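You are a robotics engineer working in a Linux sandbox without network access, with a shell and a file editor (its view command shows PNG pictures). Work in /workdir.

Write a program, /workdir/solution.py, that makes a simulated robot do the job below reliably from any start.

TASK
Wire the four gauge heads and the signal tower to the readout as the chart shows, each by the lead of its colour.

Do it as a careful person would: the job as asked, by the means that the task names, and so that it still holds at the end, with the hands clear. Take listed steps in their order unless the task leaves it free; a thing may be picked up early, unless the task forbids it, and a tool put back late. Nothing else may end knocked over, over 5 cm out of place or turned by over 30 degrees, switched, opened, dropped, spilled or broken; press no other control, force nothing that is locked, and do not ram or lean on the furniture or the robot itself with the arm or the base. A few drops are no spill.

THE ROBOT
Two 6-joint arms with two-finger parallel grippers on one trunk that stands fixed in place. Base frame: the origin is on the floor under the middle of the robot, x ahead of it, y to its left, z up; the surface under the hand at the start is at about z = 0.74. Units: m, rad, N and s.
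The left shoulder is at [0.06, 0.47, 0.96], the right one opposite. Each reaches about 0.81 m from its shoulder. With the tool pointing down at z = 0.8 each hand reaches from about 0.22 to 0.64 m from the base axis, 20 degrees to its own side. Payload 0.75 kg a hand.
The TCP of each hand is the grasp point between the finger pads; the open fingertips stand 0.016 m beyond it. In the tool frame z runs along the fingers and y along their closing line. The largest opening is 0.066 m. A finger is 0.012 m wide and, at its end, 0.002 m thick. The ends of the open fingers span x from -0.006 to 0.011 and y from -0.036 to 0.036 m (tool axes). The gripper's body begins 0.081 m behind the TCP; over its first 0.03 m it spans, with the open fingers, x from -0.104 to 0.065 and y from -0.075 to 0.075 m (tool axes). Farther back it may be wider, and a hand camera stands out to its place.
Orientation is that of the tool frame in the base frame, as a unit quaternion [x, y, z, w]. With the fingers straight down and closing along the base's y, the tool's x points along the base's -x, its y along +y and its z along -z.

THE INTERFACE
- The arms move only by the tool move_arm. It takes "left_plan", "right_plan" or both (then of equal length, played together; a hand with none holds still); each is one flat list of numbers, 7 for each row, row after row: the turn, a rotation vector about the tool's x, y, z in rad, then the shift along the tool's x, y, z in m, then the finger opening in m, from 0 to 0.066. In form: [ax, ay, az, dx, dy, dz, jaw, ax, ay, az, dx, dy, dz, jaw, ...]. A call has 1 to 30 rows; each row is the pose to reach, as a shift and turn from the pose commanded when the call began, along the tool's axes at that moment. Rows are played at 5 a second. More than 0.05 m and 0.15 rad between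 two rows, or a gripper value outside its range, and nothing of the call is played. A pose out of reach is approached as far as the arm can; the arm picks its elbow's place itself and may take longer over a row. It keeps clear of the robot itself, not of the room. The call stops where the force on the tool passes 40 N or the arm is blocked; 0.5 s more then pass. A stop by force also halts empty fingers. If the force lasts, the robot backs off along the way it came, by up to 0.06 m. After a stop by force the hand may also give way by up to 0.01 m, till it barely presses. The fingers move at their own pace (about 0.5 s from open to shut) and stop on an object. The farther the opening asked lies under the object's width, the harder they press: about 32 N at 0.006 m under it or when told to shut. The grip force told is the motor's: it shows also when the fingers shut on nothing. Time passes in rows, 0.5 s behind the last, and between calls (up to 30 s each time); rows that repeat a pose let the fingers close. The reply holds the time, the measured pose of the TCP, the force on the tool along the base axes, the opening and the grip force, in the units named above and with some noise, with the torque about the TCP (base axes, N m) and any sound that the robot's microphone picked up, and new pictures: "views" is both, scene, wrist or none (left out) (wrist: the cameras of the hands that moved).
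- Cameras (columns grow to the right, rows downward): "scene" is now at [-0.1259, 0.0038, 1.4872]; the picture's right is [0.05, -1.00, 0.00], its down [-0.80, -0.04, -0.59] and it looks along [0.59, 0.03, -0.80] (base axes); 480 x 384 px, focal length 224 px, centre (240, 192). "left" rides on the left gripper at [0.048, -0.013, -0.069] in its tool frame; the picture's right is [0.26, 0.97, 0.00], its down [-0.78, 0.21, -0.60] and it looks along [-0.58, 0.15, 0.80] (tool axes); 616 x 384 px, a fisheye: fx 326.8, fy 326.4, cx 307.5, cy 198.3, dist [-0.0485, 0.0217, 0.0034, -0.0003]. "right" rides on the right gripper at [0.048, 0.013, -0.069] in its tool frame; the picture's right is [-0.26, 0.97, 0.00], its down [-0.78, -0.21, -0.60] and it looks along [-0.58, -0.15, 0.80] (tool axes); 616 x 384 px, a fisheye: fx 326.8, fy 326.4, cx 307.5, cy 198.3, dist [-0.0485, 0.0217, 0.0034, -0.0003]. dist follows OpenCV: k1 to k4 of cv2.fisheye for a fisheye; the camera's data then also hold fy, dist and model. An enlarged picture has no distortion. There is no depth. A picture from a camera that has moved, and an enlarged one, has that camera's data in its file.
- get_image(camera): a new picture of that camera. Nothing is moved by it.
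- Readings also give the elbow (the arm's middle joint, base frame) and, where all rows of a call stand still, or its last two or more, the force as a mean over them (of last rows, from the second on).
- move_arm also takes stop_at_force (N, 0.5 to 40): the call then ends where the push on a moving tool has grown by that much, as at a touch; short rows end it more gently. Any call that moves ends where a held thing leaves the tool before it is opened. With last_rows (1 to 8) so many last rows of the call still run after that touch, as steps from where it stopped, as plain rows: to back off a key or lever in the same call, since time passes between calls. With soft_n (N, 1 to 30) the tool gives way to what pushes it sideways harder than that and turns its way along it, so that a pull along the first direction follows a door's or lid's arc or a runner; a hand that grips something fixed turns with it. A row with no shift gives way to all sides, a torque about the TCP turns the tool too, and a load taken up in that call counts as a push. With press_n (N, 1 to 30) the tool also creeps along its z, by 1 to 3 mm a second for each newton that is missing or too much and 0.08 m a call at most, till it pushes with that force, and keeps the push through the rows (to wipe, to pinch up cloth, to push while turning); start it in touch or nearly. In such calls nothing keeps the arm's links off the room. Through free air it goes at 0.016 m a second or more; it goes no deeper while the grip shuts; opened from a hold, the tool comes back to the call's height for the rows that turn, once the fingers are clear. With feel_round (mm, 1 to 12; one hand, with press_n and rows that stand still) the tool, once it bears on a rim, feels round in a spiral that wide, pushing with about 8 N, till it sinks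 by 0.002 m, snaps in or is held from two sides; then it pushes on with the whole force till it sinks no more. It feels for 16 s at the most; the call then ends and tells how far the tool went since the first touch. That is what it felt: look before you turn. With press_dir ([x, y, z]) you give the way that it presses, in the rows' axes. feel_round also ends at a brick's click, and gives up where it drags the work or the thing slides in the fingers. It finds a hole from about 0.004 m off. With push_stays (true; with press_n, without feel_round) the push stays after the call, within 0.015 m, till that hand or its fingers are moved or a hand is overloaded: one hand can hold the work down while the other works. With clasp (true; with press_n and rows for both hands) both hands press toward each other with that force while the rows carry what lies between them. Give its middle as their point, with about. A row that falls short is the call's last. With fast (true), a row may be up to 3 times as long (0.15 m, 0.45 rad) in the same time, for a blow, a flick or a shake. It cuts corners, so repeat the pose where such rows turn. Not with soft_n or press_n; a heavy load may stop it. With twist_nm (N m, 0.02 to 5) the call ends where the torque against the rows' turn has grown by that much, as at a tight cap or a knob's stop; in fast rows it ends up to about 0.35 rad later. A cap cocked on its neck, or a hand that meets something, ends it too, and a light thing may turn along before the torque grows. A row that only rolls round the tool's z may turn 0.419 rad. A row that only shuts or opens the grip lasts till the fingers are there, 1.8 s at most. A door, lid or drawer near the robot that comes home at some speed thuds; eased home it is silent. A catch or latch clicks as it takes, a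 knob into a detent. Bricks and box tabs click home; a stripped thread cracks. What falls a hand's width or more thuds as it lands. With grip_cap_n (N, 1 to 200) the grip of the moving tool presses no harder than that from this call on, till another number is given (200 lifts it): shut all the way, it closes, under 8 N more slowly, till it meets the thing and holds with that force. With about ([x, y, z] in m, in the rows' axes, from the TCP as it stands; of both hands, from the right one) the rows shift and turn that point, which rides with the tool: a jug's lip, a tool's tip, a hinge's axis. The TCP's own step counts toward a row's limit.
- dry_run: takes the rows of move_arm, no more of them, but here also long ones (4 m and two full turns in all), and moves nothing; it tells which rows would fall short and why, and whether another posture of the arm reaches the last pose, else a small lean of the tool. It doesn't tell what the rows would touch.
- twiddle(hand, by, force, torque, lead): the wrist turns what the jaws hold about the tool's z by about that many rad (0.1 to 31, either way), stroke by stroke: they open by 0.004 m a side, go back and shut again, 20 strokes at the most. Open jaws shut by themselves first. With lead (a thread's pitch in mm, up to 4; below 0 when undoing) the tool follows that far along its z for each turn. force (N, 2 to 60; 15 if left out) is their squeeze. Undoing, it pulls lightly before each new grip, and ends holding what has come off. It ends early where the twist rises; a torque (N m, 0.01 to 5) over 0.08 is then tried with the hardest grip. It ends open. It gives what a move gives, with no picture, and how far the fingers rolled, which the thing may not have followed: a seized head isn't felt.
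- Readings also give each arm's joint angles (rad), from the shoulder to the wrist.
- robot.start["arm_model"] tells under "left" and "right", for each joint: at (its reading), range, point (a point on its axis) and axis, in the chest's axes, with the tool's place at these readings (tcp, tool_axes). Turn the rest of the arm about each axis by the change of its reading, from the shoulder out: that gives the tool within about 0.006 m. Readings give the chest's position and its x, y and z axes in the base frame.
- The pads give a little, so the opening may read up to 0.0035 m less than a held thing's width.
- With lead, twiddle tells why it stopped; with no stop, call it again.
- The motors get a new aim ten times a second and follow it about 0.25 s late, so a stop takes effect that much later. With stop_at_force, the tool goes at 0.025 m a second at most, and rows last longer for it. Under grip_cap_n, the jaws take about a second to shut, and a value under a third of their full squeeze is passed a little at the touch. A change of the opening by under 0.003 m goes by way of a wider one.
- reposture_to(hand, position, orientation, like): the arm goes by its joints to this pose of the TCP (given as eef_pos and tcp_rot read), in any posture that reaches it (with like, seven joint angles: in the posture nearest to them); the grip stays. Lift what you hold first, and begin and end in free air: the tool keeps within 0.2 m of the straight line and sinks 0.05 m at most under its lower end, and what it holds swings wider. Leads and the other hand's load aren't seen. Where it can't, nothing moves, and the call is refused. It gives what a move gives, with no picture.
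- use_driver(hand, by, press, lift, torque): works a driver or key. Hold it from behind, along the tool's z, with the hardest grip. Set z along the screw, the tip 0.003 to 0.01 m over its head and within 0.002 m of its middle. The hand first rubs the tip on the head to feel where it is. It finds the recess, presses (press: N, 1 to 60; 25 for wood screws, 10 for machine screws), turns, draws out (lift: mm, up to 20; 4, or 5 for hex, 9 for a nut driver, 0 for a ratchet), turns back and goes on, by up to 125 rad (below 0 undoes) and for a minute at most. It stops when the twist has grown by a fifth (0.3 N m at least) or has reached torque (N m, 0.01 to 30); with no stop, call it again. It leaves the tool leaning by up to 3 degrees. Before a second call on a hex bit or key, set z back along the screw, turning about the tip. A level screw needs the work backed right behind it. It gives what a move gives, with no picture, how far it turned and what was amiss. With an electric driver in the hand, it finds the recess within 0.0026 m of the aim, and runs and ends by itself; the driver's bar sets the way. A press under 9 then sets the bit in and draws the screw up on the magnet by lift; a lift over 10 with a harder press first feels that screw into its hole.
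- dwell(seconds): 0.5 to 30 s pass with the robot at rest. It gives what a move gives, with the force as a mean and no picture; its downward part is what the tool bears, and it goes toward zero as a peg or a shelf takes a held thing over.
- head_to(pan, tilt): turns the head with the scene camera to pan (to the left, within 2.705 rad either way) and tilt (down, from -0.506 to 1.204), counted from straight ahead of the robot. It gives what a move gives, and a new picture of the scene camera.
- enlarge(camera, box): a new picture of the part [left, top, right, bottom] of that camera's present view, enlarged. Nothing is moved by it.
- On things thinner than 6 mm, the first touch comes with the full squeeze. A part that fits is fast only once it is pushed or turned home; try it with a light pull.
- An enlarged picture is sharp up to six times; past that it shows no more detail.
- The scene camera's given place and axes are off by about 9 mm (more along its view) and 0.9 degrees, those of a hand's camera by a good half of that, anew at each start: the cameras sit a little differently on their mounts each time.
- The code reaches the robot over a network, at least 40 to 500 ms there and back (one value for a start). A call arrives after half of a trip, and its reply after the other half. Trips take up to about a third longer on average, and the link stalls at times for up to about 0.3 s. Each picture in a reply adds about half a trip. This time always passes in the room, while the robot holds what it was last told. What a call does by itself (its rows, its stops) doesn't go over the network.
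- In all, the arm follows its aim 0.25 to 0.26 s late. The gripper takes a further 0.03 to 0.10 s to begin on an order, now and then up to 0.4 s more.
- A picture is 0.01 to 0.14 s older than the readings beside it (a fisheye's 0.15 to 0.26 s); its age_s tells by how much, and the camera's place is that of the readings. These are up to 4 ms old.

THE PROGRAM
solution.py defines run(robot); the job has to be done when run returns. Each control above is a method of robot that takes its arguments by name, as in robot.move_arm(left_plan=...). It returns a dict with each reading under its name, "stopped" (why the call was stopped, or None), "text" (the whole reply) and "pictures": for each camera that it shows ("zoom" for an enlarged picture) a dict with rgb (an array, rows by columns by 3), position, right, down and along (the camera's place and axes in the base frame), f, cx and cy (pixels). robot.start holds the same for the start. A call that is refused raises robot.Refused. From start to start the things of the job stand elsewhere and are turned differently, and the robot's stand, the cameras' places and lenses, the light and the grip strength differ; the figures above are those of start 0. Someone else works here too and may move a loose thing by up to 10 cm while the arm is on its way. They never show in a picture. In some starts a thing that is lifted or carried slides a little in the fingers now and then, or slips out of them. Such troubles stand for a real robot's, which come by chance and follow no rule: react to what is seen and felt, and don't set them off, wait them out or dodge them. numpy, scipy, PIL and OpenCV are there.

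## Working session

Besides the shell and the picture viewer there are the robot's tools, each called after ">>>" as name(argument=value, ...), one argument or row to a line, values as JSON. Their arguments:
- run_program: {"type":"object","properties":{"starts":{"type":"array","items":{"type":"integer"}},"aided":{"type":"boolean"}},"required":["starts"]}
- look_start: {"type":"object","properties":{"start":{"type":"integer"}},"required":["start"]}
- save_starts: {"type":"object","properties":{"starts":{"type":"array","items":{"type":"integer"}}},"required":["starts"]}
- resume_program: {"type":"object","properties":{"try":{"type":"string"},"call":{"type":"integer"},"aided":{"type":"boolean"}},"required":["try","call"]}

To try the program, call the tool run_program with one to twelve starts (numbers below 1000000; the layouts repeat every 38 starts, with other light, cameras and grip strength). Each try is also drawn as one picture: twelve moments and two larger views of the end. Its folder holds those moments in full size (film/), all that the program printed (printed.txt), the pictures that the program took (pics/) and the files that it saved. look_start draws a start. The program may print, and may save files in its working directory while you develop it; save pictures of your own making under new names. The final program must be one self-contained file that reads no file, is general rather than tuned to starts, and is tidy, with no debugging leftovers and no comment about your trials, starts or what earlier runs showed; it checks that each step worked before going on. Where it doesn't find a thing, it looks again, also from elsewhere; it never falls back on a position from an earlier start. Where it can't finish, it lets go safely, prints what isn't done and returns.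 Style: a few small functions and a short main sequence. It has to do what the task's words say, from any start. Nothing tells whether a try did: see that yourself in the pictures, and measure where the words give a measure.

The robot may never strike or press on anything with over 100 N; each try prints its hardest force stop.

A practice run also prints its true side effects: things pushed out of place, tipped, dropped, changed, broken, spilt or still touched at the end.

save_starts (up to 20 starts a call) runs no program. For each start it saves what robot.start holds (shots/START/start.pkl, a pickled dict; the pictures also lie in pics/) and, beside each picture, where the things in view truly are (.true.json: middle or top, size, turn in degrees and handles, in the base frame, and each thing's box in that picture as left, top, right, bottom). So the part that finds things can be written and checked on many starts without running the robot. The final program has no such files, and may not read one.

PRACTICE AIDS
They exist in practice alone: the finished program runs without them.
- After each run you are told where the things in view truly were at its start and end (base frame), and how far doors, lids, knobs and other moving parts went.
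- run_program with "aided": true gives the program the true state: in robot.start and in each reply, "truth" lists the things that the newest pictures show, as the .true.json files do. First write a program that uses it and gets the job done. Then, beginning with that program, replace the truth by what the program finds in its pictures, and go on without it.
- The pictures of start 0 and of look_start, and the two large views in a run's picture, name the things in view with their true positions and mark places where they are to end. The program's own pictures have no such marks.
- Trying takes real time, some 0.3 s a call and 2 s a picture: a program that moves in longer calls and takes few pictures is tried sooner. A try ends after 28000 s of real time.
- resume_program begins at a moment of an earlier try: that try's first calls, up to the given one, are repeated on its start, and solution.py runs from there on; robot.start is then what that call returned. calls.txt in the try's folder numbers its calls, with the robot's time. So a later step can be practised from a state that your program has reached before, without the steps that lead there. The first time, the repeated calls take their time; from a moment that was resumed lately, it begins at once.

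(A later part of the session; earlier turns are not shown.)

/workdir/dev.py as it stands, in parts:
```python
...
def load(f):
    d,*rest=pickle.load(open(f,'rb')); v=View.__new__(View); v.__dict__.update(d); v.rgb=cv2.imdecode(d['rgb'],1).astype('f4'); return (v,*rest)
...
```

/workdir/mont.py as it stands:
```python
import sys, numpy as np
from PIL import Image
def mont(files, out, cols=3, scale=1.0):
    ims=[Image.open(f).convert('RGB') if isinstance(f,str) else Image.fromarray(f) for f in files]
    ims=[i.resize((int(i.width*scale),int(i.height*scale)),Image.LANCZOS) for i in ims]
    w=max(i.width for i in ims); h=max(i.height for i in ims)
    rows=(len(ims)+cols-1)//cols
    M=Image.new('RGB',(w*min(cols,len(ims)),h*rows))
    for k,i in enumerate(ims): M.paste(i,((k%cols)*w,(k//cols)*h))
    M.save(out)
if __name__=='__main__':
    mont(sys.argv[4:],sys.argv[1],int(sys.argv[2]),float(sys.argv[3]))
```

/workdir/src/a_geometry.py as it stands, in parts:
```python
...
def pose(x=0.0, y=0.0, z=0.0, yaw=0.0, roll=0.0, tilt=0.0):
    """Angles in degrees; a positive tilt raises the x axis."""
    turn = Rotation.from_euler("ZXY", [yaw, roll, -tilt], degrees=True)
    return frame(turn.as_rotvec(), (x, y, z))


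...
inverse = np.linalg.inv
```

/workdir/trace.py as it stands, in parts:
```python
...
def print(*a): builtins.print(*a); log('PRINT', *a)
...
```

View /workdir/tmp/m.png

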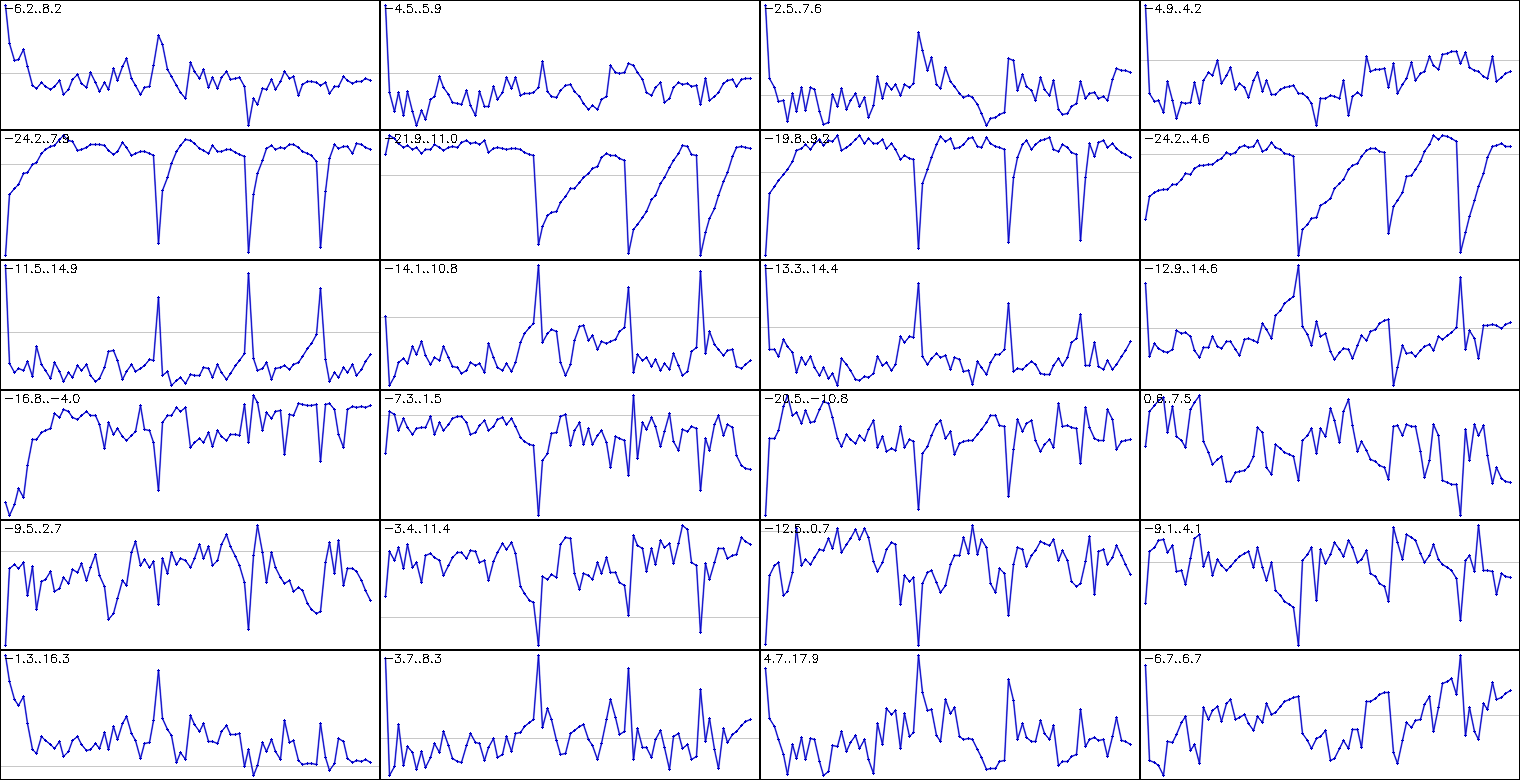

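```bash
cd /workdir && cat > an8.py <<'EOF'
from dev import *
np.set_printoptions(precision=1,suppress=True,linewidth=170)
D=pickle.load(open('runs/016_start4/data.pkl','rb'))
R=[r for r in D if r[0]=='right']; st=pose(0.33, -0.02, 0.80, 0, 0, 20)
for a,b in list(zip(R,R[1:]))[8:56]:
    print(b[1],'%.1f'%(b[2]-a[2]),'daim',(b[3]-a[3])*1e3,'dq',(b[4]-a[4])*1e3,'pos',(inverse(st)@b[8])[:3,3]*1e3,b[5])
EOF
python3 an8.py
```

```text
('step', 0.001) 1.0 daim [-1.7  0.6 -2.5  0.7  1.2 -2.6] dq [-1.  -0.6  0.4  0.7 -2.1 -1. ] pos [6.3 1.2 2.2] [-2.3 -4.7  0.6]
('step', 0.001) 1.0 daim [-1.7  0.6 -2.5  0.7  1.2 -2.6] dq [-3.4  0.5 -0.7 -0.2  0.9 -3.5] pos [7.8 0.2 1.6] [-2.  -2.8  0. ]
('step', 0.001) 1.0 daim [-1.7  0.6 -2.5  0.7  1.2 -2.6] dq [-1.9 -0.5 -4.   2.   1.6 -4. ] pos [9.3 0.7 2.4] [-1.9 -3.6  0.4]
('step', 0.001) 1.0 daim [-1.7  0.6 -2.5  0.7  1.2 -2.6] dq [-3.5  1.3 -1.8 -0.2  1.5 -1.7] pos [10.8 -0.2  1.6] [-1.6 -3.6  1.1]
('step', 0.001) 1.0 daim [-1.7  0.7 -2.6  0.7  1.2 -2.6] dq [-0.7  1.5 -5.5  1.3  3.1 -4.6] pos [11.7  0.5  2. ] [-2.4 -3.7 -0.5]
('step', 0.001) 1.0 daim [-1.7  0.7 -2.6  0.7  1.2 -2.6] dq [-1.1 -0.1 -0.3  0.2 -0.1 -1.2] pos [12.2  0.3  2. ] [-2.9 -4.2  1. ]
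('step', 0.001) 0.9 daim [-1.7  0.7 -2.6  0.7  1.2 -2.6] dq [-1.   0.2 -0.8  0.3  0.2 -1.3] pos [12.7  0.2  1.9] [-1.6 -4.  -0.9]
('step', 0.001) 1.0 daim [-1.7  0.7 -2.6  0.7  1.2 -2.6] dq [-1.6  1.  -2.3  0.5  0.7 -2.2] pos [13.6  0.2  1.7] [-1.8 -3.9  0.6]
('step', 0.001) 1.0 daim [-1.7  0.7 -2.6  0.7  1.2 -2.6] dq [-1.6 -0.5 -1.3  0.7  1.2 -2.5] pos [14.6 -0.   2. ] [-1.8 -3.8 -0.1]
('step', 0.001) 1.0 daim [-1.7  0.7 -2.6  0.7  1.2 -2.6] dq [-2.9  0.1 -3.3  1.2  2.  -4.3] pos [16.2 -0.2  2.2] [-2.1 -3.4  0.8]
('step', 0.001) 1.0 daim [-1.7  0.7 -2.6  0.7  1.2 -2.6] dq [-0.4  1.5 -4.4  1.5  0.3 -3.8] pos [16.8  0.8  2.4] [-1.5 -4.5  0.9]
('step', 0.001) 1.0 daim [-1.7  0.7 -2.7  0.7  1.2 -2.6] dq [-0.8  0.3 -2.1  0.6  1.4 -1.6] pos [17.5  0.9  2.6] [-1.8 -5.   0.2]
('step', 0.001) 1.0 daim [-1.7  0.7 -2.7  0.7  1.2 -2.6] dq [-3.7  1.5 -3.2  0.2  2.6 -2.5] pos [19.3  0.1  2.1] [-2.5 -4.4  0.6]
('step', 0.001) 1.0 daim [-1.7  0.7 -2.7  0.7  1.3 -2.6] dq [-0.4 -0.4 -0.8  0.4  1.  -0.9] pos [19.6  0.1  2.4] [-1.8 -4.7  0.4]
('step', 0.001) 1.0 daim [-1.7  0.7 -2.7  0.7  1.2 -2.6] dq [-1.7  4.  -8.6  1.4  3.8 -3.8] pos [21.   1.   2.2] [-2.  -4.5  1.4]
('step', 0.001) 1.0 daim [-1.7  0.8 -2.7  0.7  1.3 -2.6] dq [-3.4 -0.3  0.2  0.4 -1.  -3.5] pos [22.5  0.2  1.8] [-2.4 -3.7  0.2]
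('step', 0.001) 0.9 daim [-1.7  0.8 -2.8  0.7  1.3 -2.6] dq [-0.5  0.4 -0.8  0.2  0.2 -0.7] pos [22.7  0.2  1.7] [-1.2 -4.  -0.2]
('step', 0.001) 1.0 daim [-1.7  0.8 -2.7  0.7  1.3 -2.6] dq [-2.3  1.1 -2.1  0.5  0.2 -2.8] pos [23.9 -0.   1.2] [-2.3 -4.4  0.5]
('step', 0.001) 1.0 daim [-1.7  0.8 -2.7  0.7  1.3 -2.5] dq [-2.9  1.  -4.1  1.2  2.  -4.4] pos [25.6 -0.1  1.3] [-2.7 -5.  -0.2]
('step', 0.001) 1.0 daim [-1.7  0.8 -2.8  0.7  1.3 -2.6] dq [-0.7  0.4 -1.1  0.3  0.4 -1. ] pos [26.  -0.1  1.2] [-2.7 -4.8  1. ]
('step', 0.001) 1.0 daim [-1.7  0.8 -2.7  0.7  1.3 -2.5] dq [-2.7  0.8 -4.6  1.3  2.6 -4.4] pos [27.7 -0.1  1.5] [-2.  -4.7  1. ]
('step', 0.001) 1.0 daim [-1.7  0.8 -2.8  0.7  1.3 -2.6] dq [-0.1  1.2 -7.1  1.5  5.5 -2.7] pos [28.6  0.8  2.5] [-2.  -4.1  0.7]
('wait', 0.001) 1.6 daim [ 0.  0. -0. -0.  0. -0.] dq [-0.2  0.7 -1.7  0.3  0.9 -0.6] pos [28.8  1.   2.5] [-2.5 -4.   0.4]
('wait', 0.001) 1.6 daim [ 0. -0. -0.  0.  0. -0.] dq [ 0.   0.6 -1.4  0.2  0.8 -0.4] pos [28.9  1.2  2.6] [-1.2 -3.9  0.4]
('wait', 0.001) 1.6 daim [ 0. -0. -0.  0.  0. -0.] dq [-0.1  0.4 -0.8  0.1  0.3 -0.3] pos [29.   1.3  2.6] [-2.1 -3.9  0.1]
('back', 0.002) 0.9 daim [ 66.7 -25.1  98.6 -26.4 -45.8 100.8] dq [ 66.2  -0.9  86.6 -21.3 -40.6  94.3] pos [-13.9   0.5  -6.2] [ 1.9  4.9 -1.4]
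('step', 0.002) 1.0 daim [-17.5   5.3 -23.3   6.6  10.8 -26.1] dq [-19.8   0.6  -7.3   2.7   2.3 -18.8] pos [-4.5 -2.9 -7.9] [-0.8 -1.3 -3. ]
('step', 0.002) 1.0 daim [-3.5  1.1 -4.8  1.3  2.2 -5.2] dq [-0.8 -2.  -6.5  0.8  2.6 -7.2] pos [-2.4 -1.3 -5.7] [-0.5 -1.4 -1.4]
('step', 0.002) 1.0 daim [-3.5  1.2 -4.9  1.3  2.3 -5.2] dq [-3.   0.4 -5.8 -0.1  1.6 -4. ] pos [ 0.1 -0.6 -5.1] [-0.8 -1.9 -0.9]
('step', 0.002) 1.0 daim [-3.4  1.2 -4.9  1.4  2.3 -5.2] dq [-3.3  0.8 -4.6  1.3  2.7 -3.1] pos [ 2.  -0.7 -5. ] [-1.5 -2.3 -1.1]
('step', 0.002) 1.0 daim [-3.4  1.2 -5.   1.4  2.3 -5.2] dq [-4.  -1.   1.6  0.2 -1.8 -3.7] pos [ 3.7 -1.8 -5.4] [-0.7 -1.5 -1.3]
('step', 0.002) 1.0 daim [-3.4  1.3 -5.   1.4  2.3 -5.2] dq [-3.9 -0.5 -2.5  1.2  1.5 -5.3] pos [ 5.8 -2.3 -5.2] [-1.6 -1.9 -1.7]
('step', 0.002) 1.0 daim [-3.4  1.3 -5.1  1.4  2.4 -5.2] dq [-3.5 -0.8 -7.3  3.7  2.5 -7.2] pos [ 8.4 -1.3 -3.8] [-1.2 -2.7 -0.7]
('step', 0.002) 0.9 daim [-3.4  1.3 -5.1  1.4  2.4 -5.2] dq [ -2.8   1.4 -10.1   0.3   6.7  -5.5] pos [11.3 -0.5 -2.6] [-2.2 -2.7 -0.3]
('step', 0.002) 1.0 daim [-3.4  1.4 -5.2  1.4  2.4 -5.1] dq [-3.  -0.3 -8.1  0.8  4.4 -5.4] pos [14.3  0.4 -1.1] [-0.4 -3.8 -0.6]
('step', 0.002) 1.0 daim [-3.4  1.4 -5.3  1.4  2.5 -5.1] dq [-2.8 -0.  -5.6  3.   0.5 -5.4] pos [16.3  1.4 -0.2] [-2.3 -3.6  0.2]
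('step', 0.002) 1.0 daim [-3.4  1.4 -5.3  1.4  2.5 -5.1] dq [-2.8  0.4 -2.2  0.2  2.7 -3.6] pos [17.7  0.6 -0.3] [-1.8 -4.7 -0.5]
('step', 0.002) 1.0 daim [-3.4  1.5 -5.4  1.4  2.5 -5.1] dq [-3.8  0.2 -6.3  2.5  2.9 -4.6] pos [20.2  1.   0.4] [-2.  -4.   0.9]
('step', 0.002) 1.0 daim [-3.3  1.5 -5.4  1.4  2.5 -5.1] dq [-2.9  0.9 -2.5  0.7  0.5 -3.7] pos [21.7  0.7  0.1] [-2.4 -4.3 -0.2]
('step', 0.002) 1.0 daim [-3.3  1.6 -5.5  1.4  2.6 -5.1] dq [-4.2 -1.  -7.3  1.   4.  -6.7] pos [25.2  1.   1.6] [-2.2 -5.4  0.6]
('step', 0.002) 1.0 daim [-3.3  1.6 -5.6  1.4  2.6 -5.1] dq [-3.5  0.6 -4.9  2.3  0.6 -7.5] pos [27.3  1.3  1.9] [-2.8 -5.4  0.1]
('step', 0.002) 0.9 daim [-3.3  1.7 -5.7  1.4  2.7 -5.1] dq [-6.1  2.2 -6.2  3.3  4.5 -7.1] pos [30.   0.3  1.3] [-1.7 -4.8  0. ]
('wait', 0.002) 1.6 daim [ 0. -0.  0. -0. -0.  0.] dq [ 0.7  0.1 -0.4 -2.3 -0.1  1.8] pos [30.2  0.5  1.5] [-1.3 -4.1  0.6]
('wait', 0.002) 1.6 daim [-0.  0. -0.  0.  0. -0.] dq [ 0.1  0.7 -1.8  0.1  1.3  1.7] pos [30.4  0.7  1.5] [-1.2 -4.   0.5]
('wait', 0.002) 1.6 daim [ 0.  0. -0. -0.  0. -0.] dq [-0.1  0.4 -0.8  0.1  0.3 -0.3] pos [30.5  0.8  1.5] [-1.1 -3.9  0.4]
('back', 0.003) 1.0 daim [ 68.3 -26.  101.5 -27.1 -47.2 103.3] dq [ 67.5  -0.3  93.3 -24.5 -43.4  97. ] pos [-14.1  -1.4  -8.8] [ 2.   5.6 -2.3]
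('step', 0.003) 1.0 daim [-17.5   5.3 -23.3   6.6  10.8 -26.1] dq [-17.3  -1.4  -5.8   0.7   0.9 -17. ] pos [-5.3 -4.1 -9.5] [ 0.4 -0.4 -2.5]
('step', 0.003) 1.0 daim [-5.2  1.7 -7.2  2.   3.4 -7.8] dq [ -4.6   0.5 -10.8   6.7   4.6 -10.9] pos [-2.3 -2.6 -8.1] [-0.4 -1.4 -1.8]
```

```bash
cd /workdir && cat > seg.sh <<'EOF'
#!/bin/bash
awk -F'[][]' -v a=$2 -v b=$3 '$2>=a && $2<=b' $1/out.txt | grep -v "TEXT move_arm \['stops so far[^']*'\]$" | sed -E 's/ +/ /g; s/\[ /[/g; s/ hand in plug/ hip/' | cut -c1-${4:-170}
EOF
chmod +x seg.sh; ./seg.sh runs/015_start3 112 151
```

```text
[112] go r 2 (410.3 -130.3 779.9 y100.0 r-8.0 t20.0) err [-4.5 -2.2 -4.6] F [2.7, 2.1, -2.5] 0.0135
[113] plug v013_black.jpg (402.6 -116.6 779.9 y100.6 r-7.0 t0.1) d (-1.8 -0.3 0.3 y0.2 r-0.0 t0.5) f 0.67 hip (-16.3 0.4 -4.5 y-0.2 r-0.0 t19.5)
[114] go r 21 (484.5 -18.4 765.6 y-6.3 r9.0 t19.4) err [0.5 -1.2 -0.1] F [-0.8, -1.1, 1.1] 0.0135
[115] go r 1 (489.5 -18.9 765.6 y-6.3 r9.0 t19.4) err [0.6 2.3 4.8] F [-2.0, -2.4, 0.9] 0.0135
[116] plug v014_black.jpg (506.1 -19.3 774.7 y-5.5 r9.0 t0.4) d (0.0 0.0 -0.1 y0.4 r-0.0 t0.2) f 0.74 hip (-16.3 0.5 -4.4 y-0.7 r-0.0 t19.3)
[116] ring1 v015_ring.jpg (533.1 -24.1 769.3 y-5.8 r0.0 t-0.0) d (1.6 0.5 -0.7 y0.2 r0.0 t-0.0) f 0.81
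[117] go r 1 (496.1 -19.2 765.1 y-6.5 r9.0 t19.2) err [1.2 -0.6 1.5] F [-4.6, -5.2, 0.9] 0.0135
[118] plug v016_black.jpg (513.3 -22.6 770.8 y-6.2 r9.0 t0.1) d (0.0 0.0 -0.0 y0.0 r-0.0 t0.0) f 0.73 hip (-16.3 0.5 -4.4 y-0.7 r-0.0 t19.3)
[118] ring1 v017_ring.jpg (533.4 -24.4 768.8 y-6.5 r0.0 t-0.0) d (0.4 -0.3 -0.5 y-0.7 r0.0 t-0.0) f 0.69
[119] go r 1 (499.5 -19.4 764.6 y-7.2 r9.0 t19.2) err [0.4 -0.6 1. ] F [-4.5, -5.8, 0.7] 0.0135
[120] go r 1 (502.4 -19.7 764.6 y-7.2 r9.0 t19.2) err [-0.7 -0.1 -2.3] F [-5.0, -5.0, -0.7] 0.0135
[121] go r 1 (502.4 -19.7 764.6 y-7.2 r9.0 t19.2) err [-0.2 -0.2 -1.1] F [-2.2, -2.0, -0.9] 0.0135
[121] before (-15.1 -0.2 -1.1 y0.0 r8.7 t-0.0)
[122] go r 1 (506.4 -20.2 764.6 y-7.2 r9.0 t19.2) err [-1.7 1.9 -0.5] F [-6.2, -6.4, 2.4] 0.0135
[123] go r 1 (509.4 -20.5 764.6 y-7.2 r9.0 t19.2) err [-4.5 2.7 -0.6] F [-7.0, -6.9, 2.8] 0.0135
[124] go r 1 (512.4 -20.9 764.6 y-7.2 r9.0 t19.2) err [-7.4 3.2 -0.8] F [-11.1, -9.4, 4.2] 0.0135
[124] HOME black 1 right (-12.7 2.3 -1.0 y-0.5 r8.4 t-0.7) False [-11.1, -9.4, 4.2]
[125] go r 1 (486.5 -17.9 764.6 y-7.2 r9.0 t19.2) err [-2.2 -1.3 -6.8] F [5.0, 6.4, -2.6] 0.0135
[126] go r 1 (491.5 -18.5 764.6 y-7.2 r9.0 t19.2) err [0.1 0.6 0.5] F [-3.7, -4.9, 0.7] 0.0135
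[127] plug v018_black.jpg (507.2 -21.2 770.7 y-7.6 r9.1 t4.8) d (-0.4 -0.2 1.3 y-1.3 r0.1 t4.8) f 0.66 hip (-16.4 0.3 -4.3 y0.6 r-0.0 t14.4)
[127] ring1 v019_ring.jpg (533.3 -24.4 769.1 y-6.2 r0.0 t-0.0) d (-0.2 -0.0 0.3 y0.3 r0.0 t-0.0) f 0.69
[128] go r 1 (496.2 -19.4 764.9 y-5.6 r9.0 t14.5) err [1.8 -1.3 0.4] F [-5.4, -5.3, 0.5] 0.0135
[129] plug v020_black.jpg (514.1 -23.5 769.5 y-6.2 r9.2 t0.0) d (-0.0 0.0 0.0 y0.0 r-0.0 t0.0) f 0.68 hip (-16.4 0.3 -4.3 y0.6 r-0.0 t14.4)
[129] ring1 v021_ring.jpg (533.2 -24.2 768.8 y-6.2 r0.0 t-0.0) d (-0.1 0.2 -0.4 y0.0 r0.0 t-0.0) f 0.72
[130] go r 1 (499.2 -19.5 762.5 y-5.6 r9.0 t14.5) err [0.9 -0.3 -0.6] F [-5.5, -5.7, 0.6] 0.0135
[131] go r 1 (502.2 -19.8 762.5 y-5.6 r9.0 t14.5) err [-0.5 1.5 -0.7] F [-5.2, -4.4, 1.3] 0.0135
[132] go r 1 (502.2 -19.8 762.5 y-5.6 r9.0 t14.5) err [-2.4 -0.5 -2.6] F [4.9, 5.2, -1.9] 0.0135
[132] before (-17.3 -0.8 -4.6 y-0.1 r8.4 t-0.2)
[133] go r 1 (506.1 -20.2 762.5 y-5.6 r9.0 t14.5) err [0.2 0.1 2.1] F [-7.5, -7.6, 2.2] 0.0135
[134] go r 1 (509.1 -20.6 762.5 y-5.6 r9.0 t14.5) err [-1.4 0.5 2.4] F [-9.6, -9.7, 4.0] 0.0135
[135] go r 1 (512.1 -20.9 762.5 y-5.6 r9.0 t14.5) err [-1.7 0.7 2.2] F [-11.6, -11.0, 4.7] 0.0135
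[136] go r 1 (514.9 -22.7 762.7 y-5.6 r9.0 t14.5) err [-3.2 2.7 1.4] F [-5.0, -4.0, 4.5] 0.0135
[137] go r 1 (518.1 -21.5 762.8 y-5.6 r9.0 t14.5) err [-6. 1.4 0.4] F [-14.2, -12.3, 6.4] 0.0135
[138] go r 1 (520.9 -23.4 763.7 y-5.6 r9.0 t14.5) err [-7.7 3.4 -1.1] F [-18.1, -15.8, 6.4] 0.0135
[139] go r 1 (522.7 -25.2 764.6 y-5.6 r9.0 t14.5) err [-9.4 5.2 -1.9] F [-6.5, -2.6, 5.4] 0.0135
[140] go r 1 (524.8 -23.9 765.1 y-5.6 r9.0 t14.5) err [-11.3 3.8 -2.4] F [-27.1, -22.4, 6.8] 0.0135
[141] go r 1 (526.7 -25.7 766.1 y-5.6 r9.0 t14.5) err [-13.5 5.7 -3.6] F [-11.2, -5.4, 3.6] 0.0135
[142] go r 1 (528.7 -25.2 765.9 y-5.6 r9.0 t14.5) err [-15.1 5.2 -2.3] F [-27.0, -22.5, 8.3] 0.0135
[143] go r 1 (530.5 -27.0 767.5 y-5.6 r9.0 t14.5) err [-17.4 7.1 -4.8] F [-13.1, -4.2, 7.9] 0.0135
[144] go r 2 (532.6 -26.1 769.0 y-5.6 r9.0 t14.5) err [-17.8 8. -6.2] F [-19.6, -11.7, 6.0] 0.0135
[145] go r 2 (534.5 -27.9 769.7 y-5.6 r9.0 t14.5) err [-18.2 9.1 -6.2] F [-12.8, -5.8, 4.9] 0.0138
[146] go r 2 (536.5 -27.7 770.0 y-5.6 r9.0 t14.5) err [-18.9 9.4 -6.1] F [-27.9, -21.5, 5.1] 0.0138
[147] go r 2 (538.3 -29.5 770.3 y-5.6 r9.0 t14.5) err [-21.1 11.4 -6.9] F [-9.8, -2.3, 5.4] 0.0138
[148] go r 2 (540.5 -28.1 770.8 y-5.6 r9.0 t14.5) err [-20.5 11.7 -7.3] F [-26.7, -19.7, 5.3] 0.0138
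[149] go r 2 (542.3 -29.9 771.2 y-5.6 r9.0 t14.5) err [-22.4 13.5 -7.8] F [-6.2, 1.1, 4.0] 0.0138
[150] go r 2 (544.5 -28.5 771.2 y-5.6 r9.0 t14.5) err [-4.7 0.3 -2.5] F [-18.3, -15.4, 4.8] 0.0135
[150] HOME black 1 right (23.4 -4.0 4.1 y1.0 r8.2 t-0.4) False [-18.3, -15.4, 4.8]
[151] go r 3 (486.2 -18.1 764.5 y-5.6 r9.0 t14.5) err [-2.1 -1.2 -6.7] F [5.8, 7.2, -2.8] 0.0135
[151] PRINT Looking again: the black plug did not click.
```

```bash
cd /workdir && ./seg.sh runs/015_start5 114 142;  ./seg.sh runs/015_start5 355 382
```

```text
[114] go l 1 (435.0 101.4 767.6 y2.7 r-0.0 t17.9) err [-0.4 1.1 -0.2] F [-1.7, 2.6, 1.6] 0.0137
[115] plug v014_yellow.jpg (449.6 103.5 770.0 y2.4 r0.1 t2.5) d (-0.1 -0.3 0.3 y-0.9 r0.0 t2.5) f 0.76 hip (-15.2 -0.4 -2.0 y0.4 r-0.0 t15.4)
[115] ring1 v015_ring.jpg (476.1 104.9 770.8 y3.4 r0.0 t-0.0) d (0.2 0.6 0.8 y0.1 r0.0 t-0.0) f 0.75
[116] go l 1 (440.1 102.3 768.7 y3.7 r-0.0 t15.4) err [0.6 0.5 0.3] F [-3.5, 3.2, 0.4] 0.0137
[117] plug v016_yellow.jpg (455.7 104.1 771.1 y3.2 r-0.0 t0.0) d (0.0 -0.0 -0.0 y-0.0 r-0.0 t-0.0) f 0.76 hip (-15.2 -0.4 -2.0 y0.4 r-0.0 t15.5)
[117] ring1 v017_ring.jpg (476.2 105.0 770.3 y3.6 r0.0 t-0.0) d (0.1 0.1 -0.4 y0.3 r0.0 t-0.0) f 0.64
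[118] go l 1 (443.1 102.5 768.3 y4.0 r-0.0 t15.5) err [0.9 -0.3 -0.1] F [-2.7, 3.9, 0.3] 0.0137
[119] go l 1 (446.1 102.7 768.3 y4.0 r-0.0 t15.5) err [-0. -0.1 -0.1] F [-3.3, 3.2, 1.2] 0.0137
[119] before (-15.0 -0.2 -0.1 y-0.3 r0.5 t0.0)
[120] go l 1 (450.1 102.9 768.3 y4.0 r-0.0 t15.5) err [-0.7 -0.6 -0.7] F [-5.4, 4.8, 3.9] 0.0137
[121] go l 1 (453.1 103.1 768.3 y4.0 r-0.0 t15.5) err [-2. -0.4 -0.2] F [-6.7, 5.4, 3.1] 0.0137
[122] go l 1 (456.1 103.3 768.3 y4.0 r-0.0 t15.5) err [-1.9 -0.2 -0.4] F [-6.8, 6.3, 3.4] 0.0137
[123] go l 1 (459.1 104.1 767.3 y4.0 r-0.0 t15.5) err [-3.9 -1.2 0.7] F [-7.2, 6.3, 5.6] 0.0137
[124] go l 1 (462.0 105.0 767.2 y4.0 r-0.0 t15.5) err [-6. -1.8 0.5] F [-10.8, 7.8, 5.0] 0.0137
[125] go l 1 (464.9 106.5 766.8 y4.0 r-0.0 t15.5) err [-8.3 -3.7 -0.2] F [-11.3, 8.7, 6.7] 0.0137
[126] go l 1 (466.8 108.2 767.2 y4.0 r-0.0 t15.5) err [-9.8 -5.3 -0.6] F [-12.9, 6.3, 7.0] 0.0137
[127] go l 1 (468.8 109.1 767.6 y4.0 r-0.0 t15.5) err [-11.7 -6.1 -1.2] F [-15.0, 9.5, 7.7] 0.0137
[128] go l 1 (470.7 110.8 768.3 y4.0 r-0.0 t15.5) err [-13.6 -7.6 -1.8] F [-13.2, 7.6, 3.7] 0.0137
[129] go l 1 (472.6 112.3 767.4 y4.0 r-0.0 t15.5) err [-15.2 -8.9 -1.4] F [-15.3, 8.4, 8.4] 0.0137
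[130] go l 2 (474.5 114.0 768.4 y4.0 r-0.0 t15.5) err [-16.9 -10.5 -2.5] F [-14.5, 6.2, 4.5] 0.0137
[131] go l 2 (476.4 114.9 767.9 y4.0 r-0.0 t15.5) err [-18.6 -11.4 -2. ] F [-15.5, 7.2, 6.7] 0.0137
[132] go l 2 (478.3 116.3 768.2 y4.0 r-0.0 t15.5) err [-20.2 -12.7 -2.7] F [-17.5, 9.1, 10.4] 0.0137
[133] go l 2 (480.2 118.0 769.8 y4.0 r-0.0 t15.5) err [-22.1 -14.5 -4.2] F [-16.2, 5.5, 3.4] 0.0137
[134] go l 2 (482.2 118.7 768.8 y4.0 r-0.0 t15.5) err [-23.8 -15.2 -3.3] F [-20.3, 8.3, 11.7] 0.0137
[135] go l 2 (484.1 120.4 770.4 y4.0 r-0.0 t15.5) err [-25.8 -16.7 -4.7] F [-24.0, 11.8, 6.7] 0.0137
[136] go l 2 (486.0 122.1 770.7 y4.0 r-0.0 t15.5) err [-27.7 -18.4 -4.2] F [-24.2, 10.5, 4.2] 0.0137
[137] go l 2 (487.9 123.8 770.0 y4.0 r-0.0 t15.5) err [-29.2 -20.2 -3.6] F [-25.8, 11.2, 10.6] 0.0137
[138] go l 2 (489.8 125.5 771.6 y4.0 r-0.0 t15.5) err [-30.7 -21.6 -5.2] F [-20.0, 6.4, 5.6] 0.0137
[139] go l 3 (491.7 126.7 771.5 y4.0 r-0.0 t15.5) err [-30.4 -21. -4.7] F [-23.8, 9.3, 4.4] 0.0137
[139] HOME yellow 1 left (0.4 1.5 -1.9 y-1.8 r1.1 t-1.6) False [-23.8, 9.3, 4.4]
[140] go l 2 (430.2 101.7 768.3 y4.0 r-0.0 t15.5) err [1.2 -1. -2. ] F [3.4, -4.2, -2.4] 0.0137
[140] PRINT Looking again: the yellow plug did not click.
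[141] go l 28 (450.6 203.6 745.1 y-103.8 r16.0 t20.0) err [2.9 -6.3 6.5] F [0.7, -1.1, 3.3] 0.0137
[142] go l 1 (453.5 197.3 751.6 y-104.0 r16.9 t20.3) err [-2.4 -0.8 -1.6] F [-1.5, -0.1, 0.8] 0.0137
[355] go r 1 (387.5 10.7 742.2 y57.9 r0.0 t20.0) err [1.3 -0.3 0.5] F [-1.2, -1.2, 0.8] 0.0287
[357] go r 2 (387.5 10.7 782.2 y57.9 r-0.0 t20.0) err [-1.4 -3. -10. ] F [1.3, 2.1, -2.9] 0.0137
[358] plug v061_red.jpg (395.3 21.7 777.1 y57.4 r-0.0 t0.1) d (-1.3 -0.4 0.8 y-0.4 r0.0 t1.2) f 0.73 hip (-16.8 0.2 -4.9 y0.4 r0.0 t18.8)
[359] go r 11 (438.3 17.3 765.2 y1.3 r9.0 t18.9) err [-0.1 -4. -3.6] F [-2.5, -2.9, 1.4] 0.0137
[360] go r 1 (443.3 17.3 765.2 y1.3 r9.0 t18.9) err [-0.3 0.5 2.8] F [-2.9, -4.3, 0.7] 0.0137
[361] plug v062_red.jpg (459.8 17.2 772.9 y1.3 r9.3 t0.0) d (-0.1 0.2 0.0 y0.5 r0.0 t-0.1) f 0.72 hip (-16.7 0.2 -5.0 y-0.1 r0.0 t18.9)
[361] ring1 v063_ring.jpg (487.3 17.3 770.1 y0.6 r0.0 t-0.0) d (1.2 0.3 0.1 y-0.3 r0.0 t-0.0) f 0.74
[362] go r 1 (449.5 17.9 765.2 y0.5 r9.0 t18.9) err [1.6 -1.1 1.9] F [-3.6, -4.3, 0.3] 0.0137
[363] plug v064_red.jpg (467.8 16.1 772.1 y1.0 r8.7 t0.7) d (0.1 0.0 -0.1 y0.1 r0.0 t-0.0) f 0.73 hip (-16.8 0.2 -4.9 y-0.2 r0.0 t18.9)
[363] ring1 v065_ring.jpg (487.5 17.3 770.3 y0.7 r0.0 t-0.0) d (0.2 0.0 0.2 y0.1 r0.0 t-0.0) f 0.56
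[364] go r 1 (452.7 17.9 765.5 y0.6 r9.0 t18.9) err [-0.7 1.3 -0.7] F [-3.5, -5.2, 0.8] 0.0137
[365] go r 1 (452.7 17.9 765.5 y0.6 r9.0 t18.9) err [-1.5 -0.6 -5.4] F [4.6, 6.3, -1.9] 0.0137
[366] go r 1 (455.7 17.9 765.5 y0.6 r9.0 t18.9) err [0.3 0.2 -0.1] F [-0.4, -1.9, -1.9] 0.0137
[366] before (-14.7 0.1 -0.1 y-0.3 r9.1 t0.1)
[367] go r 1 (459.7 18.0 765.5 y0.6 r9.0 t18.9) err [-2. 2.6 1.3] F [-4.6, -5.8, 0.8] 0.0137
[368] go r 1 (462.7 18.0 765.5 y0.6 r9.0 t18.9) err [-4.8 4.3 -0. ] F [-7.1, -6.4, 1.6] 0.0137
[369] go r 1 (465.7 18.0 765.5 y0.6 r9.0 t18.9) err [-7.9 8.1 -0.4] F [-3.9, -2.7, 1.1] 0.0137
[369] HOME red 1 right (-12.8 8.3 -0.5 y0.4 r9.4 t-0.4) False [-3.9, -2.7, 1.1]
[370] go r 1 (439.7 17.7 765.5 y0.6 r9.0 t18.9) err [-1.3 0.5 -2.6] F [3.6, 6.3, -2.9] 0.0137
[371] go r 1 (444.7 17.8 765.5 y0.6 r9.0 t18.9) err [0.2 1.9 1.3] F [-3.9, -4.5, 1.0] 0.0137
[372] plug v066_red.jpg (461.6 18.8 771.7 y0.6 r9.4 t0.1) d (-0.0 -0.0 0.1 y0.0 r-0.0 t0.1) f 0.72 hip (-16.8 0.2 -4.9 y-0.2 r0.0 t18.8)
[372] ring1 v067_ring.jpg (487.7 17.5 770.1 y0.7 r0.0 t-0.0) d (0.2 0.1 -0.2 y-0.0 r0.0 t-0.0) f 0.75
[373] go r 1 (449.9 18.0 765.2 y0.5 r9.0 t18.8) err [0.1 0.8 0.1] F [-3.7, -5.6, 0.1] 0.0137
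[374] plug v068_red.jpg (466.8 18.1 770.1 y0.7 r8.9 t-0.1) d (0.0 0.1 -0.1 y0.1 r0.0 t-0.1) f 0.72 hip (-16.8 0.2 -4.9 y-0.3 r0.0 t18.9)
[374] ring1 v069_ring.jpg (487.4 17.4 770.1 y1.0 r0.0 t-0.0) d (-0.3 -0.1 0.0 y0.3 r0.0 t-0.0) f 0.76
[375] go r 1 (452.6 17.7 763.3 y0.7 r9.0 t18.8) err [-1.2 0.1 0.8] F [0.2, -0.4, 1.8] 0.0137
[376] go r 1 (452.6 17.7 763.3 y0.7 r9.0 t18.8) err [0.9 0.1 1.3] F [0.3, 0.4, 1.5] 0.0137
[377] go r 1 (455.6 17.8 763.3 y0.7 r9.0 t18.8) err [-0.4 0.2 1.1] F [-4.7, -5.8, 1.3] 0.0137
[377] before (-15.4 0.2 -0.9 y0.1 r9.0 t0.0)
[378] go r 1 (459.6 17.9 763.3 y0.7 r9.0 t18.8) err [-0.9 0.6 0.1] F [-5.1, -6.1, 1.2] 0.0137
[379] go r 1 (462.6 17.9 763.3 y0.7 r9.0 t18.8) err [-3.5 1.2 0.5] F [-7.8, -9.1, 5.0] 0.0137
[380] go r 1 (465.6 18.0 763.3 y0.7 r9.0 t18.8) err [-6.3 1.7 -0.2] F [-10.2, -11.2, 5.1] 0.0137
[380] HOME red 1 right (-11.3 1.8 -2.4 y-0.2 r8.8 t-0.5) False [-10.2, -11.2, 5.1]
[381] go r 1 (439.6 17.5 765.3 y0.7 r9.0 t18.8) err [-0.8 -0.7 -1.7] F [4.6, 5.8, -3.2] 0.0137
[382] go r 1 (444.6 17.6 765.3 y0.7 r9.0 t18.8) err [0.6 -1.3 -0.8] F [-3.1, -3.9, 0.9] 0.0137
```

```bash
cd /workdir && cat > an9.py <<'EOF'
import re,glob,sys,numpy as np
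np.set_printoptions(precision=1,suppress=True,linewidth=170)
num=lambda s:[float(x) for x in re.findall(r'-?\d+\.?\d*',s)]
rows=[]
for d in sorted(glob.glob('runs/015_*')):
    L=[l for l in open(d+'/out.txt') if 'TEXT' not in l]
    for i,l in enumerate(L):
        if ' before ' not in l: continue
        b=np.array(num(l)[1:]); g0=num(L[i-1]); yaw=np.radians(g0[5]); R=np.array([[np.cos(yaw),-np.sin(yaw),0],[np.sin(yaw),np.cos(yaw),0],[0,0,1]])
        p0=np.add(g0[2:5],g0[8:11]); f0=np.array(g0[11:14]); out=[]
        j=i+1
        while ' go ' in L[j]:
            g=num(L[j]); out.append((b[:3]+(13,0,0)+(np.add(g[2:5],g[8:11])-p0)@R,(np.array(g[11:14])-f0)@R)); j+=1
        h=L[j].split(); rows.append((out[0][0][2],d[-1],h[0],h[3],h[4][0],'r%3.0f'%b[4],'IN ' if len(out)>3 else 'MISS',*out[0],*out[2]))
for r in sorted(rows,key=lambda r:(r[3],r[0])): print(*r[1:])
EOF
python3 an9.py
```

```text
5 [380] 1 r r  9 MISS [ 1.1  0.7 -1.9] [-0.4 -0.3 -0.1] [ 1.7  1.8 -2.2] [-5.6 -5.3  3.8]
5 [185] 1 l r -0 MISS [ 0.5 -0.3 -1.6] [-3.4  3.1  2.8] [ 0.7 -0.9 -1.7] [-8.   5.4  5.6]
2 [204] 1 r r 18 IN  [ 2.  -0.5 -1.1] [-1.8  0.1 -0.5] [ 5.9 -0.2 -0.9] [-3.6 -2.6  1.6]
1 [288] 1 r r  9 IN  [ 0.6 -1.2 -1. ] [-7.  -7.8  0.2] [ 4.1  0.3 -0.6] [-7.9 -8.5  1.2]
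4 [221] 1 l r -0 IN  [ 2.5  0.1 -1. ] [-0.6  0.8 -1.5] [ 6.7 -0.2 -1. ] [-4.5  4.6  1.1]
3 [318] 1 l r  0 IN  [ 1.   1.6 -0.9] [-4.2  2.  -0.9] [ 4.8  0.5 -0.1] [-6.8  4.4  1.3]
5 [139] 1 l r  0 IN  [ 1.3 -0.7 -0.7] [-2.   1.7  2.7] [ 6.1 -0.3 -0.4] [-3.3  3.3  2.2]
1 [129] 1 r r -0 IN  [ 0.9 -0.  -0.6] [-0.1  0.9  1.1] [ 4.8  0.6 -0.6] [-3.8 -1.7  3.3]
3 [124] 1 r r  9 MISS [ 0.2  1.7 -0.5] [-3.4 -4.9  3.3] [ 0.4  2.3 -0.8] [-7.9 -8.5  5.1]
4 [488] 1 r r -0 IN  [ 1.1 -1.2 -0.5] [-0.9  1.5  0.7] [ 3.5  0.3 -0.4] [-4.1 -1.4  2. ]
1 [328] 1 l r  0 IN  [ 1.1  0.7 -0.4] [-2.2  3.2  0.3] [ 4.1 -0.  -0.4] [-6.5  6.8  2.3]
3 [276] 1 r r  0 IN  [ 1.8 -0.1 -0.4] [-1.9 -1.5  0.6] [ 6.3  0.2 -0.2] [-5.8 -4.5  2.8]
2 [122] 1 r r -0 IN  [ 1.4  0.1 -0.3] [-0.9 -1.5  1.2] [ 6.6  0.5 -0.1] [2.6 3.5 1.6]
2 [396] 1 l r -0 IN  [ 1.8  0.7 -0.2] [-1.8  3.1  0. ] [ 3.8 -0.3 -0.6] [-4.2  4.8  0.5]
4 [135] 1 l r -0 IN  [ 2.1 -0.7 -0.2] [-0.5 -0.6 -1.1] [ 5.2 -1.2 -0. ] [-4.7  3.8  1.8]
2 [250] 1 l r  0 IN  [ 1.3  0.3 -0.2] [-0.9  2.2 -0.3] [ 4.  -1.1  0.1] [-4.5  2.7  2.1]
5 [174] 1 l r  0 MISS [ 0.5 -1.2 -0.1] [-1.   0.1 -0.1] [ 1.6 -1.3 -1.1] [-10.    5.6   4.8]
1 [205] 1 l r  0 IN  [ 1.6 -0.1 -0.1] [-2.   0.5  1. ] [ 4.6 -0.4 -0.1] [-3.6  1.2  1.4]
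3 [236] 1 r r 18 IN  [ 1.5 -0.8  0. ] [-2.1 -1.5 -0.2] [ 4.5  0.3 -0.2] [-5.8 -5.5  1. ]
3 [150] 1 r r  8 IN  [2.1 0.  0.1] [-11.1 -13.9   4.1] [6.2 0.3 0.2] [-14.8 -17.7   6.6]
3 [398] 1 l r  0 IN  [0.3 0.9 0.2] [-2.4  2.3 -0.1] [ 3.6 -0.8  0.4] [-5.9  5.1  0.7]
2 [542] 1 l r -0 IN  [ 1.8 -0.   0.2] [-1.2  1.3  1.2] [ 4.5 -0.5 -0.1] [-4.4  6.4  4.2]
5 [255] 1 l r  0 IN  [1.7 0.8 0.2] [-0.9 -0.2 -0.3] [ 4.7 -0.3 -0.3] [-3.4  1.7  1.1]
4 [366] 1 l r -0 IN  [2.3 0.4 0.3] [ 0.2 -0.3  0. ] [ 4.6 -0.2 -0.5] [-2.8  0.9  1. ]
4 [93] 1 r r  0 IN  [ 1.1 -1.5  0.3] [-3.8 -6.   1. ] [4.3 0.  0.1] [-8.2 -9.7  4.3]
5 [569] 1 r r -0 IN  [ 1.4 -0.3  0.3] [ 1.  -0.5  0.7] [ 5.2  0.4 -0.6] [-3.  -3.7  2.3]
5 [691] 1 l r -0 IN  [ 0.5 -0.1  0.5] [-4.8  4.7  3.1] [ 5.  -0.5  0.4] [-6.5  7.5  5.7]
5 [450] 1 l r  0 IN  [ 1.4 -0.1  0.5] [-7.5 11.   4.1] [ 4.1 -0.3  0.8] [-12.1  13.8   6.2]
1 [368] 1 l r  0 IN  [1.  0.9 0.6] [-6.   6.7  3. ] [ 6.4  0.3 -0.3] [-10.2   7.9   3.7]
5 [296] 1 r r -0 IN  [1.2 0.3 0.7] [-7.7 -6.5  1.7] [5.8 0.8 0. ] [-11.8 -10.7   3.9]
5 [369] 1 r r  9 MISS [0.  2.6 1.3] [-4.2 -3.9  2.7] [ 0.2  8.1 -0.4] [-3.5 -0.8  3. ]
5 [212] 1 l r -0 IN  [ 0.2 -0.8  2.5] [ 1.5 -1.6  0.5] [3.5 0.  0.3] [-4.6  3.3  1.8]
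5 [408] 1 r r  9 IN  [0.  1.  2.7] [-5.8 -5.8 -0.4] [3.4 0.9 0.1] [-7.7 -8.  -0.8]
5 [616] 2 l r -0 MISS [-0.1 -2.1 -3. ] [-4.8  4.7  4.9] [ 0.8 -2.9 -5.6] [-10.9   7.3   6.4]
4 [268] 2 l r-18 MISS [-0.1 -0.8 -2.7] [-4.   3.9  2. ] [-0.2 -2.6 -4.8] [-8.1  5.1  3.9]
2 [739] 2 l r-18 MISS [ 0.  -1.2 -2.3] [-0.9  1.2  0.4] [-0.  -2.9 -4.5] [-5.1  2.7  2.1]
2 [614] 2 r r -0 MISS [-5.5 15.7 -2.1] [0.1 0.6 0.2] [-3.2 20.9 -4.2] [-3.4 -0.7  0.5]
5 [335] 2 r r -0 IN  [ 1.4 -0.3 -1.5] [-5.6 -1.   3.4] [ 6.7  0.3 -0.8] [-7.5 -0.   5.1]
2 [602] 2 r r  0 MISS [-5.8 15.8 -1.3] [-2.5  1.2  0.2] [-2.  20.4 -3.2] [-4.5  1.3  1.8]
2 [728] 2 l r-18 MISS [ 0.5 -1.2 -1.2] [ 0.2 -0.5  0.9] [ 0.7 -1.7 -2.9] [-5.9  2.   2. ]
4 [256] 2 l r-18 MISS [ 0.4 -0.3 -1.2] [-2.1  1.3  3.1] [ 0.7 -1.6 -2.1] [-8.7  6.5  6.8]
5 [648] 2 l r  0 IN  [-0.1  1.8 -0.9] [-6.9  4.   3.6] [ 3.   2.4 -3.2] [-8.1  2.7  1.9]
5 [490] 2 r r  0 IN  [-0.1  0.1 -0.9] [-2.5 -0.7  2.6] [ 6.6  0.5 -0.2] [-7.  -1.   7.4]
2 [85] 2 r r  0 IN  [ 1.4  0.6 -0.8] [-0.4 -2.   0.5] [ 6.4  0.4 -0.4] [-3.3 -3.4  4. ]
3 [90] 2 l r -0 IN  [ 1.3 -0.3 -0.8] [ 0.8  0.7 -0.5] [ 6.3 -0.7 -0.4] [-3.1  1.7  3.1]
1 [246] 2 r r  0 IN  [ 0.4 -1.1 -0.8] [-1.6 -0.7 -0.3] [ 6.4 -0.  -0.5] [-3.2 -2.9  1.7]
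3 [194] 2 r r -0 IN  [ 1.  -0.6 -0.8] [-0.8  0.2  0.3] [ 4.2 -0.4 -0.3] [-5.3 -2.2  3.6]
5 [604] 2 l r -0 MISS [-1.1 -2.9 -0.7] [-1.4  1.   1. ] [-0.8 -3.5 -2.3] [-7.2  1.3  3.8]
1 [410] 2 l r -9 IN  [ 0.4 -0.1 -0.6] [-4.6  3.7  1.7] [ 5.6  0.3 -0.3] [-7.1  4.9  2.9]
3 [359] 2 l r -1 IN  [ 1.3  0.2 -0.6] [-6.4  2.2  3.2] [ 6.1  0.5 -0.5] [-6.3  2.7  3.8]
2 [650] 2 r r -0 MISS [-5.5 14.2 -0.3] [ 0.8  1.5 -0.4] [-3.  18.3 -1.2] [0.5 0.8 0.8]
2 [165] 2 r r -0 IN  [ 0.9 -0.3 -0.3] [-1.2 -1.1 -0.4] [ 4.4  0.1 -0.5] [-3.4 -4.1  2.7]
2 [448] 2 l r  0 IN  [ 2.2 -0.3 -0.2] [-1.6  1.1  0.3] [ 5.  -0.6 -0.7] [-6.7  1.1  4.2]
2 [301] 2 l r-18 IN  [ 1.3  0.4 -0.2] [-2.1  0.9  3.2] [ 6.   0.4 -0.4] [-3.7  3.4  6.5]
2 [795] 2 r r  0 IN  [-0.2 -0.2 -0.1] [-8.1 -3.6  3.3] [ 5.8 -0.   0.1] [-9.4 -5.6  5.3]
4 [526] 2 r r 18 IN  [ 1.2  0.1 -0. ] [-1.7 -1.   4. ] [ 6.5  0.1 -0.1] [-4.  -1.6  3.2]
2 [638] 2 r r  0 MISS [-3.8 16.2  0. ] [-2.1  0.2  0.1] [-1.1 20.2 -0.9] [-4.1 -0.4  0.5]
3 [537] 2 r r  0 IN  [0.8 0.2 0. ] [-5.4 -3.1  3. ] [5.3 0.6 0.5] [-7.8 -4.4  4.6]
4 [404] 2 l r -1 IN  [2.1 0.2 0.3] [-6.   1.7  2.6] [6.8 0.2 0.1] [-8.4  3.2  5.6]
5 [89] 2 l r -0 IN  [ 0.5 -0.4  0.4] [-8.2  2.3  3.9] [ 6.   0.2 -0. ] [-11.1   3.1   6. ]
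1 [90] 2 r r  9 IN  [ 1.7 -0.4  0.5] [-7.8 -4.6  2.4] [6.2 0.4 0. ] [-10.   -6.2   5.1]
2 [347] 2 l r-18 IN  [ 1.5 -0.9  0.5] [-2.3  1.6  4.4] [ 6.3 -0.3  0.5] [-4.6  4.5  7.2]
1 [166] 2 l r -0 IN  [2.  0.  0.6] [-1.1  0.6  0.6] [ 6.4 -0.1  0.3] [-4.3  1.2  5.4]
4 [446] 2 r r  9 IN  [1.7 0.1 0.7] [-0.8  0.6 -1. ] [6.3 0.6 0.8] [-4.8 -5.4  4.9]
5 [527] 2 r r -0 IN  [ 1.2 -1.   0.7] [ 1.1 -0.6  0.2] [ 5.5 -0.5  0.2] [-0.9 -0.3  1.7]
4 [327] 2 r r  0 IN  [0.  1.  0.8] [-4.3 -4.1  3.5] [6.2 0.9 0.4] [-5.9 -4.2  6.3]
2 [757] 2 l r-18 IN  [ 1.4 -0.   1.3] [-0.5  0.6  0.3] [ 4.2 -0.2  0.8] [-4.5  2.5  2.4]
4 [288] 2 l r-18 IN  [1.  0.1 1.4] [-0.6  0.3  0.6] [5.2 0.7 0.8] [-2.8  2.3  1.3]
2 [626] 2 r r  0 MISS [-4.8 14.3  1.8] [-3.1 -0.4  1.7] [-1.5 19.3  0.1] [-6.7 -1.2  2.3]
5 [628] 2 l r -0 MISS [-0.4 -1.8  2.2] [-4.9  2.9  3.2] [-0.1 -2.   0.1] [-10.8   4.8   5.8]
```

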